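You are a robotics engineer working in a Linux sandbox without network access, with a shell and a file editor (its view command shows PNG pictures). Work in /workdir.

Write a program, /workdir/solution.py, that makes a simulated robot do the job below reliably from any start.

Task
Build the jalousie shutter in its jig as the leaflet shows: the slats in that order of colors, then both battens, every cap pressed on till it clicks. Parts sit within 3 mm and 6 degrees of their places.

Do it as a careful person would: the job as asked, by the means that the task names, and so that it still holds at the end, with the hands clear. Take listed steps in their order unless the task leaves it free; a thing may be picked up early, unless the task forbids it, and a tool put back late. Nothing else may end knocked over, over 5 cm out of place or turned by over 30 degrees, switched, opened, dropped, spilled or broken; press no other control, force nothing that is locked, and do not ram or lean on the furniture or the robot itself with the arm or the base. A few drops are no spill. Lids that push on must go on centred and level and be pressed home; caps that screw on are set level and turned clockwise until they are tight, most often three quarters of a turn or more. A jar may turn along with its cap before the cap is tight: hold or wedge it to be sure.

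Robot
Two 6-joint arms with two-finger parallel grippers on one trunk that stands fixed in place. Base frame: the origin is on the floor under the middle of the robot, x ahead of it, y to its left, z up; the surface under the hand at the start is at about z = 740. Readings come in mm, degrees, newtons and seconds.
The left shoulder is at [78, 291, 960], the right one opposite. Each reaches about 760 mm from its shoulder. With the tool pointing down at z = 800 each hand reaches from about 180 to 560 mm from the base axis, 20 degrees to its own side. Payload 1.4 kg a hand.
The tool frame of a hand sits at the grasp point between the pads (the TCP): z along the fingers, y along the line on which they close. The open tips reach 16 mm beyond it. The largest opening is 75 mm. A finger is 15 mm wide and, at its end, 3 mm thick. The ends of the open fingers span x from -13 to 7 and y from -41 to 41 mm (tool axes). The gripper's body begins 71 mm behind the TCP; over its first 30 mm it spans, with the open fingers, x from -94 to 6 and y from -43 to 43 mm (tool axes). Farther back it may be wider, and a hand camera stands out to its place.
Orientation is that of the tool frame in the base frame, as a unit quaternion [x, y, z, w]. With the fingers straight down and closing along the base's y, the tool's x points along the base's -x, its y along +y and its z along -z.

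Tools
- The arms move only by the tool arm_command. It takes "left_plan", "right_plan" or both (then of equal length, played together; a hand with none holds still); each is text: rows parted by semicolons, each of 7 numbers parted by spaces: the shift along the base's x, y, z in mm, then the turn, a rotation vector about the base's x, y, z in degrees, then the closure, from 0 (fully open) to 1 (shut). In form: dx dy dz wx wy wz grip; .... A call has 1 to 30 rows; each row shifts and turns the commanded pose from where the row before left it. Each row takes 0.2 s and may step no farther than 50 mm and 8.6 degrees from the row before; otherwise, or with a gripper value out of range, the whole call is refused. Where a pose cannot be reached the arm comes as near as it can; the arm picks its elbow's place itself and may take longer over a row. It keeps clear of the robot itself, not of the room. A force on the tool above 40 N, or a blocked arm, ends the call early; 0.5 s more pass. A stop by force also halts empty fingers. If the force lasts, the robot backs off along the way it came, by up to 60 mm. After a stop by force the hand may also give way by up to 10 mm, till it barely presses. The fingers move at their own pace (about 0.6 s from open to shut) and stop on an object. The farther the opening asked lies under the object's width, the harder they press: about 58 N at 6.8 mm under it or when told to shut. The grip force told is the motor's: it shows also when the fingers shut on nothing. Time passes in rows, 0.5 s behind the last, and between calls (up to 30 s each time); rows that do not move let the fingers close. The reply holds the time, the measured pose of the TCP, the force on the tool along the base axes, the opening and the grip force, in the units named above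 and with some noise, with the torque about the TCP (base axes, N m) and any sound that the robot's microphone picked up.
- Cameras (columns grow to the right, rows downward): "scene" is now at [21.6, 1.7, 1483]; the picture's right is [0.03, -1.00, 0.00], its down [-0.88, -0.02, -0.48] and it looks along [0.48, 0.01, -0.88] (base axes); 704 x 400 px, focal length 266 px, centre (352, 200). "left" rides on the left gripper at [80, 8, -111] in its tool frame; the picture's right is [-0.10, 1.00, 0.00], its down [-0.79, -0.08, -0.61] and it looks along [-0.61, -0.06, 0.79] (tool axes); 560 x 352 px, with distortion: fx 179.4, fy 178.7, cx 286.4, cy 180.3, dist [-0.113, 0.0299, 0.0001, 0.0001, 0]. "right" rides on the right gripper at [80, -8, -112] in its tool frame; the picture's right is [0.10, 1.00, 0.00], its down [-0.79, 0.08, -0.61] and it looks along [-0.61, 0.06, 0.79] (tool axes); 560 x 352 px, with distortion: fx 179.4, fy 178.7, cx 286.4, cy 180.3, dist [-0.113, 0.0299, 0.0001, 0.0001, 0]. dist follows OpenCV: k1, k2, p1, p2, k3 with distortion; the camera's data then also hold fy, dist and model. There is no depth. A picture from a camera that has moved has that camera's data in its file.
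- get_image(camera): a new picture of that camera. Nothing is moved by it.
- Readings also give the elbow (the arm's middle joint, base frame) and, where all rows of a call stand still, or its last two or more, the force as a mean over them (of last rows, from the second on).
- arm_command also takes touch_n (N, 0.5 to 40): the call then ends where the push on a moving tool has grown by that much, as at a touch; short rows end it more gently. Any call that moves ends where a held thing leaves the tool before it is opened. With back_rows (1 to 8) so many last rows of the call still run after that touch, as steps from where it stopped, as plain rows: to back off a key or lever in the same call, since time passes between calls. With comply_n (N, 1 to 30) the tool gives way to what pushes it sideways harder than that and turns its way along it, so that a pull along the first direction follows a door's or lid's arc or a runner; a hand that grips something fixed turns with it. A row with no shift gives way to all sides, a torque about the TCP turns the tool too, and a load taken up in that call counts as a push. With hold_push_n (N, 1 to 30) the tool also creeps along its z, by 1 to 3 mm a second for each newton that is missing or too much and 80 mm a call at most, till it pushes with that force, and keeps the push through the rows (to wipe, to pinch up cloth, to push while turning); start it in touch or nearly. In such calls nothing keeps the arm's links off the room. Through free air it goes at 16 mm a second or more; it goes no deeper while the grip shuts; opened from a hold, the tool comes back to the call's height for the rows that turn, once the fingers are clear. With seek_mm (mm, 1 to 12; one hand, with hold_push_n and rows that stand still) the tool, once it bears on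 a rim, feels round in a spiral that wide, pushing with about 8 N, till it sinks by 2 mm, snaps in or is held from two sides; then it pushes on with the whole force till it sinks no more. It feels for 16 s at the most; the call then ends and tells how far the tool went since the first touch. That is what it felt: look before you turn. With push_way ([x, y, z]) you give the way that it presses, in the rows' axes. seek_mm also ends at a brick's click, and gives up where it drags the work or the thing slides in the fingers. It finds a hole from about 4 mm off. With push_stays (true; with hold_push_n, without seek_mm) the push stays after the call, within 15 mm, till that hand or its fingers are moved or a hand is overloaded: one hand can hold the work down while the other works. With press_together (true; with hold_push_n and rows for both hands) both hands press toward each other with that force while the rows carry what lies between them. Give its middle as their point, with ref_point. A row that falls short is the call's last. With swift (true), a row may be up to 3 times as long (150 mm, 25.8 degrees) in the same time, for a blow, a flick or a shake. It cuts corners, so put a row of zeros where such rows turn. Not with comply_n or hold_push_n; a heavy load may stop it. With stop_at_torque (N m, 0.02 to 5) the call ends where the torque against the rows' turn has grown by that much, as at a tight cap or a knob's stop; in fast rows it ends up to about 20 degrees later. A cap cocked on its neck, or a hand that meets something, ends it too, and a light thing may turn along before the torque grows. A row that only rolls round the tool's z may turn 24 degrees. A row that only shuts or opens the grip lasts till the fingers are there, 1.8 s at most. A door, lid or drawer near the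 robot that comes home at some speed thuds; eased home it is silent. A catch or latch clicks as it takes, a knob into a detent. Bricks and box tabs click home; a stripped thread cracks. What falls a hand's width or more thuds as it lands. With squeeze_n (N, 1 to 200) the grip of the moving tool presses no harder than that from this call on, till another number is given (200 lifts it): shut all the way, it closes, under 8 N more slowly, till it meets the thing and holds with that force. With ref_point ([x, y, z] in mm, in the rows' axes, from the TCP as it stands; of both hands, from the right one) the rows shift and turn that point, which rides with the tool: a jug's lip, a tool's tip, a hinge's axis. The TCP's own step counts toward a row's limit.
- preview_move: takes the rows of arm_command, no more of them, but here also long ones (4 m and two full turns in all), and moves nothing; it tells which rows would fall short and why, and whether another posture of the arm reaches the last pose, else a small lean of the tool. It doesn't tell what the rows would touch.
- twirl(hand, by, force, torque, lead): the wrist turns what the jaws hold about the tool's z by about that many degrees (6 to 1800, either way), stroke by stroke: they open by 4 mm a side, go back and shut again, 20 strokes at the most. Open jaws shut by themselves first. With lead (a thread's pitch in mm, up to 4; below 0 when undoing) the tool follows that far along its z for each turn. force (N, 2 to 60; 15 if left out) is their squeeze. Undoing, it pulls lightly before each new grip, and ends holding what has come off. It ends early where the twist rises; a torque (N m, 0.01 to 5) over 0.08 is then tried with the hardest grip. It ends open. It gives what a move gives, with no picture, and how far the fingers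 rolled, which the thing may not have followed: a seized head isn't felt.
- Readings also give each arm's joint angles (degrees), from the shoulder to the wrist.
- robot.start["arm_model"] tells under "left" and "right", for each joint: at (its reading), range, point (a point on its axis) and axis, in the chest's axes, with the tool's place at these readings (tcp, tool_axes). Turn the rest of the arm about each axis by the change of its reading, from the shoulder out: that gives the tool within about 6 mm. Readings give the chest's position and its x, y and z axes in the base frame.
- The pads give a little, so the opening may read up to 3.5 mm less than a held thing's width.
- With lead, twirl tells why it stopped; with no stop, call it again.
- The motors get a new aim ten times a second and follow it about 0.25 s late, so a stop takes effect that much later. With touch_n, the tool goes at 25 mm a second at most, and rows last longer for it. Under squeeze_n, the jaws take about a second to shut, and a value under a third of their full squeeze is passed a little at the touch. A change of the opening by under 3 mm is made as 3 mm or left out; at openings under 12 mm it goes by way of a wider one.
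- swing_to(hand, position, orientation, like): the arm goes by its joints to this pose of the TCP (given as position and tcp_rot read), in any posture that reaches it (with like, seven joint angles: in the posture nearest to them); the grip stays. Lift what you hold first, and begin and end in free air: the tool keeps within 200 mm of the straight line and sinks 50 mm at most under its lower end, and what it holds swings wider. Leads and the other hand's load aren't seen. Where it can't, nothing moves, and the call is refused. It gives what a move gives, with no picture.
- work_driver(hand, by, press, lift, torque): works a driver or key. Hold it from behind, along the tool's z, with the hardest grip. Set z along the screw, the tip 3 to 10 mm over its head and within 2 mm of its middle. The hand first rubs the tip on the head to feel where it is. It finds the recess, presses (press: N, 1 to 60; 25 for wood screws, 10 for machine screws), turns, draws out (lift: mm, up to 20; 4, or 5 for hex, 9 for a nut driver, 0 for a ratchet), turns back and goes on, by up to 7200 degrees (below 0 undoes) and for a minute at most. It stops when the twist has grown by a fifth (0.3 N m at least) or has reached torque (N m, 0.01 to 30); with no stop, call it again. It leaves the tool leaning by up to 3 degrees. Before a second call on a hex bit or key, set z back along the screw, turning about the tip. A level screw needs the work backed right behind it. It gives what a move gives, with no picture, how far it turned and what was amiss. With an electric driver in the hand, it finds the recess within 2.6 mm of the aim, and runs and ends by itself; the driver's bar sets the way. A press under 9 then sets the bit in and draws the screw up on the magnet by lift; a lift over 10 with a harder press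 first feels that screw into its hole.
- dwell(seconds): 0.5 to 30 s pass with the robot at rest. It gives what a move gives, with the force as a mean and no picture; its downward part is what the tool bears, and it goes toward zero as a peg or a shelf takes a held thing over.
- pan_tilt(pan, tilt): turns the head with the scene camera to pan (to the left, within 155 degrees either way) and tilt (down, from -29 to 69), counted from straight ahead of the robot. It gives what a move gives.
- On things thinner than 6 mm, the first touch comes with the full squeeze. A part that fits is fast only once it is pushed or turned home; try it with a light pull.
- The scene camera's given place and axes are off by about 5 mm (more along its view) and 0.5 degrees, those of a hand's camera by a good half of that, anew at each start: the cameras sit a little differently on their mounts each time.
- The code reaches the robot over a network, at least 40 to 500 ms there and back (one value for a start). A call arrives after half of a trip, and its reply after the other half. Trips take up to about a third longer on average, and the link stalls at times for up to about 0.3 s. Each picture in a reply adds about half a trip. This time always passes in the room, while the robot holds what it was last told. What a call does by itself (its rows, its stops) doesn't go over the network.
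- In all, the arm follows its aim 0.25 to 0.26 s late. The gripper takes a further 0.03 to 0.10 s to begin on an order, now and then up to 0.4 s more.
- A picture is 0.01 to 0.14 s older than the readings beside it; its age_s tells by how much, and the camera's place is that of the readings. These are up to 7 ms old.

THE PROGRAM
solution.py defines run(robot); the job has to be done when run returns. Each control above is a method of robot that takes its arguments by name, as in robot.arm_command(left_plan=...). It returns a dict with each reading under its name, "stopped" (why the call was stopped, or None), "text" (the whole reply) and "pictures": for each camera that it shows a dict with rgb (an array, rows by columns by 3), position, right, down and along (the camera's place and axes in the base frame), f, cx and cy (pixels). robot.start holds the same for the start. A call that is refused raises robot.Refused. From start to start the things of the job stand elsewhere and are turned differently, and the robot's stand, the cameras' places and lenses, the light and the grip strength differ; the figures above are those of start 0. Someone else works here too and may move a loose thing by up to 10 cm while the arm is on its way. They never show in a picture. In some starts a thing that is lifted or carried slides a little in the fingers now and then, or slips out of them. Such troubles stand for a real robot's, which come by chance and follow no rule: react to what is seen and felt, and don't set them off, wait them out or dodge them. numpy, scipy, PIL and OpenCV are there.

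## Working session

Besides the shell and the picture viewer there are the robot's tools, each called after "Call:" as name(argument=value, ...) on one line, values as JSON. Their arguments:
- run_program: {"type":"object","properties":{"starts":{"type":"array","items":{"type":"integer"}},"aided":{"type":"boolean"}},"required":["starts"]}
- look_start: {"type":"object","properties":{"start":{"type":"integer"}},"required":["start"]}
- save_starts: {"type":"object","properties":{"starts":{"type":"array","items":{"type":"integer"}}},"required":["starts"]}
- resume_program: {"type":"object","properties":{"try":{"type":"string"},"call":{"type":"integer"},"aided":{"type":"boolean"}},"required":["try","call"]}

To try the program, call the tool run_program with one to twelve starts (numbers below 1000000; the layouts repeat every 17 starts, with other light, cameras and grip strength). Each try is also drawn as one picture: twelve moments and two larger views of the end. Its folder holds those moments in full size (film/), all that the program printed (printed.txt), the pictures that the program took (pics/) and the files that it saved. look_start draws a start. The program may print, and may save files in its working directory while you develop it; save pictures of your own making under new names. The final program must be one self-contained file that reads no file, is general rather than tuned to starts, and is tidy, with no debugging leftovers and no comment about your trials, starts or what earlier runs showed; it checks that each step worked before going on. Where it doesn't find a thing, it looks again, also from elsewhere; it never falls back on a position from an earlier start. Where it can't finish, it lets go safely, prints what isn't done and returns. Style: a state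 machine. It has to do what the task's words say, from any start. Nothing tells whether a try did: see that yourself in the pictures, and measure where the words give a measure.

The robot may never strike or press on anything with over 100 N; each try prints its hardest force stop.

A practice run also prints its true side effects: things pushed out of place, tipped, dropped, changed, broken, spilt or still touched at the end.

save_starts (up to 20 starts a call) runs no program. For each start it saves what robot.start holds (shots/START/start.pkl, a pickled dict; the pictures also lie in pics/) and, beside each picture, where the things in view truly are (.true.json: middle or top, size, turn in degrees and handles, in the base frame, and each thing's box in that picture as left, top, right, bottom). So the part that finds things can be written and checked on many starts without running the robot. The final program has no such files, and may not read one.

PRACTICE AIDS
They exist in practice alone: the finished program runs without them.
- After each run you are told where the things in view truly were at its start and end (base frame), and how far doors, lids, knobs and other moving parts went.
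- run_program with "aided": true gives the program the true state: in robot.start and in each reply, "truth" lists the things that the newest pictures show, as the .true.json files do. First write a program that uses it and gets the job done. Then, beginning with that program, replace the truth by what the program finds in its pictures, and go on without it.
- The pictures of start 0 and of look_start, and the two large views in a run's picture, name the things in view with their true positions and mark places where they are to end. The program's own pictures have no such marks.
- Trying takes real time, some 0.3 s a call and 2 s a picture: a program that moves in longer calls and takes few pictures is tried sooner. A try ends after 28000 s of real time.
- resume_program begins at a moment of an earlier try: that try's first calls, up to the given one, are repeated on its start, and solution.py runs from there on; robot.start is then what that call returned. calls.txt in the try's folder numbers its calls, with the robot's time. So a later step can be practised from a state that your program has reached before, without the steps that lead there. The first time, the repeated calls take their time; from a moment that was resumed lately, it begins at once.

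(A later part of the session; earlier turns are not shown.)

```bash
cd /workdir; cat src/b_see.py
```

```text
# ---------------------------------------------------------------- pictures

# Hue, its tolerance, and the saturation from which a colour counts in full.
HUES = {'red': (3, 12, 0.5), 'yellow': (48, 10, 0.55), 'blue': (218, 22, 0.35), 'green': (143, 20, 0.24),
        'brass': (42, 22, 0.45)}


def sample(image, pixels):
    where = pixels.reshape(len(pixels), -1, 2).astype(np.float32)
    values = cv2.remap(image, where[..., 0], where[..., 1], cv2.INTER_LINEAR, borderMode=cv2.BORDER_REPLICATE)
    return values.reshape(pixels.shape[:-1] + image.shape[2:])


def white_balanced(rgb):
    pixels = rgb[::4, ::4].reshape(-1, 3) + 1
    greys = pixels[(pixels.min(1) > 0.75 * pixels.max(1)) & (pixels.min(1) > 50)]
    return rgb / np.median(greys / greys.mean(1, keepdims=True), 0) if len(greys) > 200 else rgb


class Lens:
    def __init__(self, picture):
        self.focal = np.array([picture['f'], picture.get('fy', picture['f'])], float)
        self.centre = np.array([picture['cx'], picture['cy']], float)
        self.distortion = np.array(picture.get('dist', np.zeros(5)), float)
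        self.size = np.array(picture['rgb'].shape[1::-1])

    def pixels(self, points):
        """Where points, given in the camera's axes, appear."""
        flat = points[..., :2] / np.maximum(points[..., 2:], 1.0)
        square = np.minimum((flat ** 2).sum(-1, keepdims=True), 25.0)
        k1, k2, p1, p2, k3 = self.distortion
        skew = 2 * flat[..., :1] * flat[..., 1:] * (p1, p2) + (square + 2 * flat ** 2) * (p2, p1)
        return (flat * (1 + square * (k1 + square * (k2 + square * k3))) + skew) * self.focal + self.centre

    def rays(self, pixels):
        flat = (np.asarray(pixels, float).reshape(-1, 1, 2) - self.centre) / self.focal
        flat = cv2.undistortPointsIter(flat, np.eye(3), self.distortion, None, None, (cv2.TERM_CRITERIA_COUNT, 30, 0))
        return unit(np.c_[flat[:, 0], np.ones(len(flat))])

    def covers(self, points, border=4):
        pixels = self.pixels(points)
        return (points[..., Z] > 15) & (pixels > border).all(-1) & (pixels < self.size - 1 - border).all(-1)


def camera_pose(picture):
    pose = shift(*picture['position'])
    axes = np.array([picture['right'], picture['down'], picture['along']], float).T
    pose[:3, :3] = Rotation.from_matrix(axes).as_matrix()
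    return pose


def hidden(points, eye, things, grown):
    result = np.zeros(len(points), bool)
    for thing in things:
        back = inverse(thing.pose)
        local, local_eye = carry(back, points), carry(back, eye[None])[0]
        for solid in thing.solids:
            result |= solid.hides(local, local_eye, grown)
    return result


class View:
    """A camera at a pose, the robot's parts that may be in its way, and its picture once it is taken."""

    def __init__(self, lens, pose, robot_parts, rgb=None):
        self.lens, self.pose, self.robot_parts, self.shades = lens, pose, robot_parts, {}
        if rgb is not None:
            self.rgb = white_balanced(np.asarray(rgb, np.float32))
            self.hue, saturation, value = cv2.split(cv2.cvtColor(self.rgb, cv2.COLOR_RGB2HSV))
            self.saturation = saturation * value / (value + 8)

    def shade(self, colour):
        """An image that rises by about one from the surroundings into a thing of this colour."""
        if colour not in self.shades:
            if colour in ('white', 'black'):
                self.shades[colour] = self.rgb.min(2) / 20 if colour == 'white' else self.rgb.max(2) / -30
            else:
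                hue, tolerance, full = HUES[colour]
                off = np.abs((self.hue - hue + 180) % 360 - 180)
                self.shades[colour] = (np.clip((tolerance - off) / 5 + 1, 0, 1)
                                       * np.clip(self.saturation / full * 1.6 - 0.6, 0, 1.3))
        return self.shades[colour]

    def project(self, points):
        return self.lens.pixels(carry(inverse(self.pose), points))

    def on_level(self, pixels, height):
        """Where the rays through these pixels meet a level plane."""
        rays, eye = self.lens.rays(pixels) @ self.pose[:3, :3].T, self.pose[:3, 3]
        return eye + rays * (height - eye[Z]) / np.minimum(rays[:, Z:], -1e-3)

    def shows(self, points, others):
        eye = self.pose[:3, 3]
        return (self.lens.covers(carry(inverse(self.pose), points))
                & ~hidden(points, eye, others, 0.5) & ~hidden(points, eye, self.robot_parts, 1.5))


class Edges:
    """The edge points of a thing that a view should show."""

    def __init__(self, view, thing, things):
        self.view, self.thing = view, thing
        rows = thing.edges(carry(inverse(thing.pose), view.pose[None, :3, 3])[0])
        points, eye = carry(thing.pose, rows[:, 0]), view.pose[:3, 3]
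        rows = rows[view.shows(points, [other for other in things if other is not thing])
                    & ~hidden(points, eye, [thing], -0.2)]
        self.points = carry(thing.pose, rows[:, 0])
        self.pixels = view.project(self.points)
        slopes = np.stack([(view.project(self.points + 0.01 * axis) - self.pixels) * 100 for axis in np.eye(3)], 2)
        tangent, inward = (np.einsum('nij,nj->ni', slopes, rows[:, k] @ thing.pose[:3, :3].T) for k in (1, 2))
        self.tangents = unit(tangent)
        self.normals = self.tangents[:, ::-1] * (-1, 1)
        self.normals *= np.sign((self.normals * inward).sum(1))[:, None]
        self.gradients = np.einsum('ni,nij->nj', self.normals, slopes)
        self.offsets = self.trust = np.zeros(len(rows))

    def slopes(self, mover):
        """How the points move along their normals, in pixels, as the thing or the camera moves."""
        lever = np.cross(self.points - mover.pose[:3, 3], self.gradients) * np.radians(1)
        return np.c_[self.gradients, lever] * (-1 if mover is self.view else 1)

    def search(self, reach):
        """Finds the picture's edge near each point, along its normal."""
        if not len(self.points):
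            return self
        steps = np.arange(-np.ceil(reach) - 3, np.ceil(reach) + 3.1, 0.5)
        pixels = (self.pixels[:, None, None] + self.normals[:, None, None] * steps[:, None, None]
                  + self.tangents[:, None, None] * np.array([-0.8, 0, 0.8])[:, None])
        colours = sample(self.view.rgb, pixels).mean(2)
        shade = sample(self.view.shade(self.thing.colour), pixels).mean(2)
        change = colours[:, 2:] - colours[:, :-2]
        change = norm(change[:, :-2] + 2 * change[:, 1:-1] + change[:, 2:]) / 7
        before, peak, after, steps = change[:, :-2], change[:, 1:-1], change[:, 2:], steps[3:-3]
        trust = np.clip(shade[:, 5:-1] - shade[:, :-6], 0, 1) * np.clip(peak / 8 - 0.25, 0, 1)
        trust *= (peak >= before) & (peak > after)
        best = np.arange(len(trust)), (trust * np.sqrt(peak) * np.exp(-0.5 * (steps / reach) ** 2)).argmax(1)
        bend = np.minimum(before[best] - 2 * peak[best] + after[best], -1e-6)
        self.offsets = steps[best[1]] + np.clip(0.25 * (before[best] - after[best]) / bend, -0.5, 0.5)
        self.trust = trust[best]
        return self


def spread(mover, sizes, about=None):
    """The covariance of a pose that may be off by these shifts and turns, along the axes of `about`."""
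    about = shift(*mover.pose[:3, 3]) if about is None else about
    axes, slopes = about[:3, :3], np.zeros((6, 6))
    slopes[:3, :3] = slopes[3:, 3:] = axes
    slopes[:3, 3:] = np.cross(axes.T, mover.pose[:3, 3] - about[:3, 3]).T * np.radians(1)
    return slopes @ np.diag(np.square(sizes)) @ slopes.T


def blur(mover, pairs, things, covariance):
    """By how many pixels the edges may be off."""
    slopes = np.vstack([Edges(view, thing, things).slopes(mover) for view, thing in pairs])
    return np.sqrt(np.percentile(((slopes @ covariance) * slopes).sum(1), 80)) if len(slopes) else 0.0


class Fit:
    """Moves a thing or a camera until the pictured edges agree with the model's.

    `pairs` lists the views and things to compare, and `covariance` tells how far the pose may be off.
    """
    NOISE = 0.7

    def __init__(self, mover, pairs, things, covariance):
        start, prior = mover.pose, inverse(covariance)
        reach = np.clip(blur(mover, pairs, things, covariance) * 1.5, 2, 8)
        for radius in [*np.geomspace(reach, 1.5, 2 + int(np.log(reach) * 2.5)), 1.5]:
            self.edges = [Edges(view, thing, things).search(radius) for view, thing in pairs]
            slopes = np.vstack([edges.slopes(mover) for edges in self.edges])
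            offsets = np.concatenate([edges.offsets for edges in self.edges])
            trust = np.concatenate([edges.trust for edges in self.edges])
            step, pull = np.zeros(6), prior @ difference(mover.pose, start)
            for _ in range(5):
                weights = trust / (1 + ((offsets - slopes @ step) / (radius / 2.2)) ** 2) ** 2 / self.NOISE ** 2
                self.information = slopes.T @ (slopes * weights[:, None])
                step = np.linalg.solve(self.information + prior, slopes.T @ (weights * offsets) + pull)
            mover.pose = moved(mover.pose, step)
        misses = offsets - slopes @ step
        self.pose, self.pull = mover.pose, slopes.T @ (weights * misses)
        self.count = int(((np.abs(misses) < 0.8) & (trust > 0.25)).sum())
        self.share = self.count / max(len(misses), 1)
        self.covariance = inverse(self.information + prior)


def best_fit(mover, pairs, things, covariance, enough, tries):
    """Fits from the given pose and, until `enough` of the edges agree, from other likely ones."""
    start, best, chance = mover.pose, None, np.random.default_rng(0)
    for attempt in range(tries):
        mover.pose = moved(start, chance.multivariate_normal(np.zeros(6), covariance) * (attempt > 0))
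        fit = Fit(mover, pairs, things, covariance)
        if best is None or fit.count * fit.share > best.count * best.share:
            best = fit
        if best.share >= enough:
            break
    mover.pose = best.pose
    return best


def turn_to_frame(view, frame, things, swing):
    """Turns a camera, by up to `swing` about each axis, to where the frame's edges lie best."""
    edges = Edges(view, frame, things)
    if not len(edges.points):
        return
    light = cv2.GaussianBlur(view.rgb.min(2), (0, 0), 1.5)
    rise = np.dstack([cv2.Sobel(light, cv2.CV_32F, 1, 0), cv2.Sobel(light, cv2.CV_32F, 0, 1)]) / 8
    coarse, fine = np.arange(-swing, swing + 0.1, 1.5), np.arange(-swing, swing + 0.1, 0.6)
    turns = grid(fine, fine, coarse) @ view.pose[:3, :3].T
    flow = np.stack([edges.pixels - view.project(carry(moved(view.pose, np.r_[0, 0, 0, axis]) @ inverse(view.pose),
                                                       edges.points)) for axis in np.eye(3)])
    scores = []
    for part in np.array_split(turns, 8):
        found = sample(rise, edges.pixels + np.tensordot(part, flow, 1))
        scores.append(np.tanh(((found * edges.normals).sum(2) - np.abs((found * edges.tangents).sum(2))) / 4).sum(1))
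    view.pose = moved(view.pose, np.r_[0, 0, 0, turns[np.concatenate(scores).argmax()]])


def sweep(view, thing, things, reach, step, yaws=(0.0,), width=1.2):
    """Slides and turns a thing on the table to where its outline stands out most; tells how much it does."""
    steps = np.arange(-reach, reach + 0.1, step)
    offsets, shade = grid(steps, steps, (0,)), view.shade(thing.colour)
    start, best = thing.pose, (0.0, thing.pose)
    for yaw in yaws:
        thing.pose = moved(start, (0, 0, 0, 0, 0, yaw))
        edges = Edges(view, thing, things)
        few = slice(None, None, len(edges.points) // 70 + 1)
        if len(edges.points) > 5:
            pixels, across = view.project(edges.points[few] + offsets[:, None]), edges.normals[few] * width
            scores = np.clip(sample(shade, pixels + across) - sample(shade, pixels - across), -0.5, 1).mean(1)
            if scores.max() > best[0]:
                best = scores.max(), shift(*offsets[scores.argmax()]) @ thing.pose
    thing.pose = best[1]
    return best[0]
```

```bash
cd /workdir; cat src/c_kin.py
```

```text
# ---------------------------------------------------------------- the arm's shape

UPPER_ARM, FOREARM, WRIST_LINK, ELBOW_BEND = 264.0, 252.24, 74.0, 13.76
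TOOL_OFFSET = np.array([44.0, 0.0, 166.3])
JOINT_RANGE = np.array([[-148, 173], [-88, 118], [0, 160], [-88, 88], [10, 170], [-118, 118]], float)
STRAIGHTEST_ELBOW, LONGEST_SPAN = 20.0, 515.0
FULL_OPENING = 75.0


def shoulder(side):
    return np.array([60.0, -300.0 * side, 960.0])


def chain(side, joints):
    """The poses of the six joints and of the tool; `side` is 1 for the right arm and -1 for the left."""
    q = np.moveaxis(joints, -1, 0)
    steps = [shift(*shoulder(side)) @ turn(Z, side * q[0]),
             shift(20.0) @ turn(Y, q[1]),
             shift(z=UPPER_ARM) @ turn(Y, q[2] - ELBOW_BEND),
             shift(z=FOREARM) @ turn(Y, q[3] + ELBOW_BEND - 90),
             shift(WRIST_LINK) @ turn(Z, side * (90 - q[4])),
             turn(X, side * q[5]),
             turn(Y, 90.0) @ shift(*TOOL_OFFSET)]
    return np.stack(list(itertools.accumulate(steps, np.matmul)), -3)


def joint_axes(side, frames):
    return np.stack([frames[..., k, :3, axis] * sign for k, (axis, sign) in
                     enumerate([(Z, side), (Y, 1), (Y, 1), (Y, 1), (Z, -side), (X, side)])], -2)


def jacobian(side, joints):
    """The tool's shift and turn for a degree of each joint."""
    frames = chain(side, joints)
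    axes = joint_axes(side, frames)
    shifts = np.cross(axes, frames[..., 6:, :3, 3] - frames[..., :6, :3, 3]) * np.radians(1)
    return np.swapaxes(np.concatenate([shifts, axes], -1), -1, -2)


def solve_joints(side, pose):
    """The joint angles for a pose of the tool, and the distance from shoulder to wrist."""
    wrist = pose[..., :3, 3] - pose[..., :3, :3] @ TOOL_OFFSET - shoulder(side)
    yaw = np.degrees(np.arctan2(wrist[..., Y], wrist[..., X]))
    hand = turn(Z, -yaw) @ pose @ turn(Y, -90.0)
    pitch = np.arctan2(-hand[..., Z, X], hand[..., X, X])
    out = np.hypot(wrist[..., X], wrist[..., Y]) - WRIST_LINK * np.cos(pitch) - 20.0
    up = wrist[..., Z] + WRIST_LINK * np.sin(pitch)
    span = np.hypot(out, up)
    bend = np.arccos(np.clip((span ** 2 - UPPER_ARM ** 2 - FOREARM ** 2) / (2 * UPPER_ARM * FOREARM), -1, 1))
    lift = np.degrees(np.arctan2(out, up) - np.arctan2(FOREARM * np.sin(bend), UPPER_ARM + FOREARM * np.cos(bend)))
    elbow = np.degrees(bend) + ELBOW_BEND
    swivel = np.degrees(np.arcsin(np.clip(hand[..., Y, X], -1, 1)))
    roll = np.degrees(np.arctan2(-hand[..., Y, Z], hand[..., Y, Y]))
    return np.stack([side * yaw, lift, elbow, np.degrees(pitch) - lift - elbow + 90,
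                     90 - side * swivel, side * roll], -1), span


def gravity_load(side, joints):
    """Roughly the torque, in N m, that the arm's own weight puts on each joint."""
    frames = chain(side, joints)
    places = frames[..., :3, 3]
    centres = np.stack([(places[..., 1, :] + places[..., 2, :]) / 2, (places[..., 2, :] + places[..., 3, :]) / 2,
                        places[..., 4, :], carry(frames[..., 6, :, :], np.array([[-35.0, 0, -100]]))[..., 0, :]], -2)
    weights = np.array([15.0, 10.0, 7.0, 8.0]) * (np.array([1, 2, 3, 5]) >= np.arange(6)[:, None])
    levers = weights @ centres - weights.sum(1)[:, None] * places[..., :6, :]
    return (np.cross(levers, (0, 0, -0.001)) * joint_axes(side, frames)).sum(-1)


def finger(side):
    """The tip, the shank and the root of a shut finger, in the tool's axes."""
    end, waist = grid((-3, 6), (0, 3.5 * side), (16,)), grid((-20, 6), (0, 6.5 * side), (-6,))
    root = grid((-62, 6), (side, 26 * side), (-58,))
    return [Solid(np.vstack([end, waist])), Solid(np.vstack([waist, root])), box((-90, 6), (0, 26 * side), (-71, -58))]


def skin(solids, spacings, margins):
    """Rows of a point on these solids and the distance that it has to keep from things."""
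    clouds = [solid.skin(spacing) for solid, spacing in zip(solids, spacings)]
    return np.vstack([np.c_[cloud, np.full(len(cloud), margin)] for cloud, margin in zip(clouds, margins)])


MOUNTS = {side: shift(80.0, -7.9 * side, -111.5) @ turn(Z, 90 - 5.6 * side) @ turn(X, -37.75) for side in (1, -1)}
FINGERS = {side: finger(side) for side in (1, -1)}
PALM = [box((-94, 6), (-45, 45), (-101, -63)), lathe([(33, -101), (33, -195)], x=-44.0, facets=8)]
CAMERA = {side: [Solid(carry(MOUNTS[side], grid((-11, 11), (-11, 11), (-22, 0)))),
                 Solid(np.vstack([centre + grid(*[(-4, 4)] * 3) for centre in ((-15, 0, -140), (84, -8 * side, -126))]))]
          for side in (1, -1)}
LINKS = {1: box((-40, 40), (-40, 40), (-30, UPPER_ARM + 30)), 2: box((-60, 35), (-38, 38), (-30, FOREARM + 25)),
         3: box((-30, WRIST_LINK + 30), (-38, 38), (-35, 60))}
FINGER_SKIN = skin(FINGERS[1], (7, 16, 35), (0.0, 1.5, 5.0))
PALM_SKIN = {side: skin(PALM + CAMERA[side], (35, 40, 14, 20), (7.0, 10.0, 3.0, 4.0)) for side in (1, -1)}
LINK_SKIN = {joint: skin([solid], (55,), (10.0,)) for joint, solid in LINKS.items()}


class Jaws(Thing):
    """The outline of the wide open gripper, as the camera on it sees it."""

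    def __init__(self, side):
        super().__init__([], np.eye(4), 'black')
        jaw = np.array([((6.5, 40.35, 11.6), (6.5, 42.5, -0.55), (0, -1, 0)),
                        ((6.5, 43.45, -9.3), (6.5, 50.15, -25.7), (0, -1, 0)),
                        ((-12.9, 37.15, 5.3), (-35.1, 38.35, -19.4), (0, 1, 0))])
        palm = np.array([((5.7, 9, -63.6), (5.7, 24, -63.6), (0, 0, -1)), ((5.7, -3, -71.4), (5.7, -13, -71.3), (0, 0, -1))])
        lines = np.vstack([jaw, jaw * (1, -1, 1), palm * (1, -side, 1)])
        self.marks = np.array([(point, unit(b - a), inward) for a, b, inward in lines for point in np.linspace(a, b, 10)])

    def edges(self, eye):
        return self.marks


# ---------------------------------------------------------------- the arm's errors

class Calibration:
    """A Kalman filter for where the links truly are, given what the motors read."""
    BASE, OFFSET, SAG, PLAY, TOOL, PASSING = range(6)
    SPREAD = np.array([(10, 10, 3, 0.4, 0.6, 0.8), (1.5,) * 6, (0.001, 0.05, 0.05, 0.5, 0.5, 0.5), (0.06,) * 6,
                       (2, 2, 2, 0.6, 0.6, 0.6), (0.15, 0.06, 0.06, 0.12, 0.1, 0.1)])

    def __init__(self, side):
        self.side, self.mount = side, MOUNTS[side]
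        self.state = np.zeros((6, 6))
        self.state[self.PLAY] = 0.15, 0.07, 0.03, 0.05, 0.08, 0.05
        self.covariance = np.diag(self.SPREAD.ravel() ** 2)

    def error(self, joints, sense):
        """By how much the links differ from the motors, which last turned in the given sense."""
        state = self.state
        return (state[self.OFFSET] + state[self.SAG] * gravity_load(self.side, joints)
                - state[self.PLAY] * sense + state[self.PASSING])

    def ends(self):
        """The corrections at the arm's base and at its tool."""
        middle = shift(550.0, 0.0, TABLE)
        return moved(middle, self.state[self.BASE]) @ inverse(middle), moved(np.eye(4), self.state[self.TOOL])

    def frames(self, angles):
        base, tool = self.ends()
        frames = base @ chain(self.side, angles)
        frames[..., 6, :, :] = frames[..., 6, :, :] @ tool
        return frames

    def solve(self, poses):
        """The links' angles for poses of the tool, and how many degrees or mm these leave to the limits."""
        base, tool = self.ends()
        angles, span = solve_joints(self.side, inverse(base) @ poses @ inverse(tool))
        joints = angles - self.state[self.OFFSET]
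        slack = np.minimum(joints - JOINT_RANGE[:, 0], JOINT_RANGE[:, 1] - joints).min(-1)
        return angles, np.minimum(slack, LONGEST_SPAN - span)

    def camera(self, joints, sense):
        return self.frames(joints + self.error(joints, sense))[6] @ self.mount

    def slopes(self, joints, sense):
        """How the camera's pose changes with each number of the state."""
        state, camera, columns = self.state, self.camera(joints, sense), []
        for change in np.eye(36).reshape(36, 6, 6) * 0.01:
            self.state = state + change
            columns.append(difference(camera, self.camera(joints, sense)) * 100)
        self.state = state
        return np.array(columns).T

    def travel(self, degrees):
        """Lets the errors that pass with each move fade."""
        keep = np.ones((6, 6))
        keep[self.PASSING] = np.exp(-(degrees + degrees.mean()) / 12)
        self.state = self.state * keep
        keep = keep.ravel()
        self.covariance = self.covariance * np.outer(keep, keep) + np.diag(self.SPREAD.ravel() ** 2 * (1 - keep ** 2))

    def doubt(self, joints, sense):
        slopes = self.slopes(joints, sense)
        return slopes @ self.covariance @ slopes.T

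    def learn(self, joints, sense, fit):
        start, prior = self.state, inverse(self.covariance)
        for _ in range(2):
            slopes = self.slopes(joints, sense)
            miss = difference(self.camera(joints, sense), fit.pose) + slopes @ (self.state - start).ravel()
            self.covariance = inverse(prior + slopes.T @ fit.information @ slopes)
            self.state = start + (self.covariance @ slopes.T @ (fit.information @ miss + fit.pull)).reshape(6, 6)

    def find_mount(self, lens, pictures):
        """Finds where the camera sits on the hand; in the brightest of several pictures only the gripper is dark."""
        view = View(lens, MOUNTS[self.side], [], np.max(pictures, 0))
        fit = best_fit(view, [(view, Jaws(self.side))], [], spread(view, (3, 3, 3, 0.3, 0.3, 0.3)), 0.93, 20)
        if fit.share < 0.7:
            raise Trouble('the fingers are not seen clearly')
        self.mount = view.pose


# ---------------------------------------------------------------- moving an arm

class Trouble(Exception):
    """A step did not work out."""


class Link:
    """The robot and its latest readings."""

    def __init__(self, robot):
        self.robot, self.readings = robot, robot.start

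    def call(self, control, **arguments):
        try:
            self.readings = getattr(self.robot, control)(**arguments)
        except self.robot.Refused as refusal:
            raise Trouble(f'{control} was refused: {refusal}') from refusal
        return self.readings

    def picture(self, camera):
        return self.robot.get_image(camera=camera)['pictures'][camera]


class Arm:
    """Leads the links along paths, making up for the joints' friction, play and softness."""
    STIFFNESS = np.radians([400.0, 400.0, 400.0, 18.0, 18.0, 18.0])

    def __init__(self, link, name):
        self.link, self.name, self.side = link, name, 1 if name == 'right' else -1
        self.calibration, self.lens = Calibration(self.side), Lens(link.readings['pictures'][name])
        self.friction, self.bias, self.sense = np.array([0.12, 0.42, 0.35, 0.8, 0.55, 0.52]), np.zeros(6), np.ones(6)
        self.opening, self.part, self.grip, self.width = FULL_OPENING, None, None, 0.0
        self.restart()

    def reading(self, name):
        return np.array(self.link.readings[f'{self.name}_{name}'])

    def read_pose(self):
        pose = shift(*self.reading('position'))
        pose[:3, :3] = Rotation.from_quat(self.reading('tcp_rot')).as_matrix()
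        return pose

    def restart(self):
        """Goes on from the measured pose, where the robot's own aim is not known."""
        self.order, self.adrift = self.read_pose(), True
        self.joints = solve_joints(self.side, self.order)[0]
        self.aim = self.turning_point = self.angles()

    def take_aim(self):
        """Tells the robot its aim outright; later rows then count from a known pose."""
        quaternion = Rotation.from_matrix(self.order[:3, :3]).as_quat()
        self.link.call('swing_to', hand=self.name, position=self.order[:3, 3].tolist(), orientation=quaternion.tolist())
        self.adrift = False

    def angles(self):
        return self.joints + self.calibration.error(self.joints, self.sense)

    def tool(self):
        return self.calibration.frames(self.angles())[6]

    def learn(self, fit):
        """Corrects the calibration by a fit of the camera's pose."""
        before = self.angles()
        self.calibration.learn(self.joints, self.sense, fit)
        change = self.angles() - before
        self.aim, self.turning_point = self.aim + change, self.turning_point + change
        self.carry_part()

    def hand(self, tool, opening):
        fingers = [Thing(FINGERS[side], tool @ shift(y=side * opening / 2)) for side in (1, -1)]
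        return fingers + [Thing(PALM, tool), Thing(CAMERA[self.side], tool)]

    def body(self, angles=None, opening=None):
        """The arm as things: two fingers, the palm, the camera and the links."""
        frames = self.calibration.frames(self.angles() if angles is None else angles)
        return (self.hand(frames[6], self.reading('grip_width') if opening is None else opening)
                + [Thing([solid], frames[joint]) for joint, solid in LINKS.items()])

    def skin(self, tools, openings):
        """Points on the hand at each of these poses and openings, and the distance that each has to keep."""
        jaw = FINGER_SKIN[:, :3] + np.multiply.outer(openings, (0, 0.5, 0))[..., None, :]
        palm = PALM_SKIN[self.side]
        points = [carry(tools, jaw), carry(tools, jaw * (1, -1, 1)), carry(tools, palm[:, :3])]
        return np.concatenate(points, -2), np.r_[FINGER_SKIN[:, 3], FINGER_SKIN[:, 3], palm[:, 3]]

    def send(self, orders, **options):
        """Plays poses in the robot's own reckoning, which counts in tenths; returns all that it replied."""
        rows, replies = [], ''
        for order in orders:
            length, angle = gap(self.order, order)
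            for pieces in range(int(max(length / 48, angle / 8.3)) + 1, 0, -1):
                step = (difference(self.order, order) / pieces).round(1)
                rows.append(' '.join(f'{value:.1f}' for value in step) + f' {1 - self.opening / FULL_OPENING:.2f}')
                self.order = moved(self.order, step)
        for first in range(0, len(rows), 30):
            reply = self.link.call('arm_command', **{f'{self.name}_plan': ';'.join(rows[first:first + 30])}, **options)
            replies += reply['text']
            if reply['stopped']:
                self.restart()
                self.carry_part()
                raise Trouble(reply['stopped'])
        self.joints = solve_joints(self.side, self.read_pose())[0]
        self.carry_part()
        return replies

    def carry_part(self):
        if self.part:
            self.part.pose = self.tool() @ inverse(self.grip)

    def follow(self, path, rest=2, push=(0.0, 0.0, 0.0)):
        """Leads the links through a path of angles, a row for each, bearing down with `push` newtons."""
        orders = []
        for angles in path:
            ahead = (angles - self.turning_point) * self.sense
            self.sense = np.where(ahead < -0.08, -self.sense, self.sense)
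            self.turning_point = np.where((ahead > 0) | (ahead < -0.08), angles, self.turning_point)
            self.calibration.travel(np.abs(angles - self.aim))
            self.aim, joints = angles, angles - self.calibration.error(angles, self.sense)
            load = jacobian(self.side, angles)[:3].T @ push / np.radians(1000) / self.STIFFNESS
            order = joints + self.friction * self.sense + self.bias + load
            order[2] = max(order[2], STRAIGHTEST_ELBOW)
            orders.append(chain(self.side, order)[6])
        return self.send(orders + orders[-1:] * rest)

    def steps(self, start, goal, pace):
        """Angles that lead straight to the goal, at about `pace` mm a row."""
        tools = self.calibration.frames(np.linspace(start, goal, 6))[:, 6]
        shifts, turns = gap(tools[:-1], tools[1:])
        count = int(max(shifts.max(), turns.max() * 5.5) * 5 / pace) + 1
        return list(np.linspace(start, goal, count + 1)[1:])

    def sweep_through(self, waypoints):
        """Moves briskly through waypoints in free air and eases into the last."""
        if self.adrift:
            self.take_aim()
        path = [self.aim]
        for waypoint in waypoints:
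            path += self.steps(path[-1], waypoint, 36)
        self.follow(path[1:-1] + [path[-1] + (path[-2] - path[-1]) * share for share in (0.4, 0.15, 0.05, 0)], rest=3)

    def line(self, pose, pace, **options):
        """Moves the tool on a straight line, at `pace` mm a row."""
        start = self.calibration.frames(self.aim)[6]
        step = difference(start, pose)
        count = int(max(norm(step[:3]), norm(step[3:]) * 3) / pace) + 1
        angles, slack = self.calibration.solve(np.array([moved(start, step * (k + 1) / count) for k in range(count)]))
        if slack.min() < -1:
            raise Trouble(f'the {self.name} arm cannot follow a line')
        return self.follow(angles, **options)

    def settle(self, pose, way, tolerance=1.2):
        """Comes slowly to a pose along a way, so that every joint's friction and play are taken up."""
        for attempt in range(5):
            (back, goal), slack = self.calibration.solve(np.array([shift(*-6 * way) @ pose, pose]))
            if slack.min() < -1:
                raise Trouble(f'the {self.name} arm cannot reach its pose')
            lead = np.where(np.abs(goal - back) > 0.1, goal - back, 0.1 * self.sense)
            back = goal - np.sign(lead) * np.maximum(np.abs(lead), 0.35)
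            self.follow(self.steps(self.aim, back, 8) + list(np.linspace(back, goal, 5)), rest=1)
            lag = np.clip(self.aim - self.angles(), -1.5, 1.5) * (0.7 if attempt == 0 else 0.45)
            self.bias, self.friction = self.bias + 0.85 * lag, np.clip(self.friction + 0.15 * lag * self.sense, 0.03, 2)
            miss = difference(pose, self.tool())
            if max(norm(np.cross(miss[:3], way)), abs(miss[:3] @ way) / 2, norm(miss[3:]) * 1.3) < tolerance:
                return

    def set_jaws(self, opening):
        self.opening = float(np.clip(opening, 0, FULL_OPENING))
        self.send([self.order] * 4)
        return float(self.reading('grip_width'))

    def snap(self):
        """Takes a picture; its camera's data tell where the motors have come to rest."""
        picture = self.link.picture(self.name)
        self.joints = solve_joints(self.side, camera_pose(picture) @ inverse(MOUNTS[self.side]))[0]
        return picture['rgb']
```

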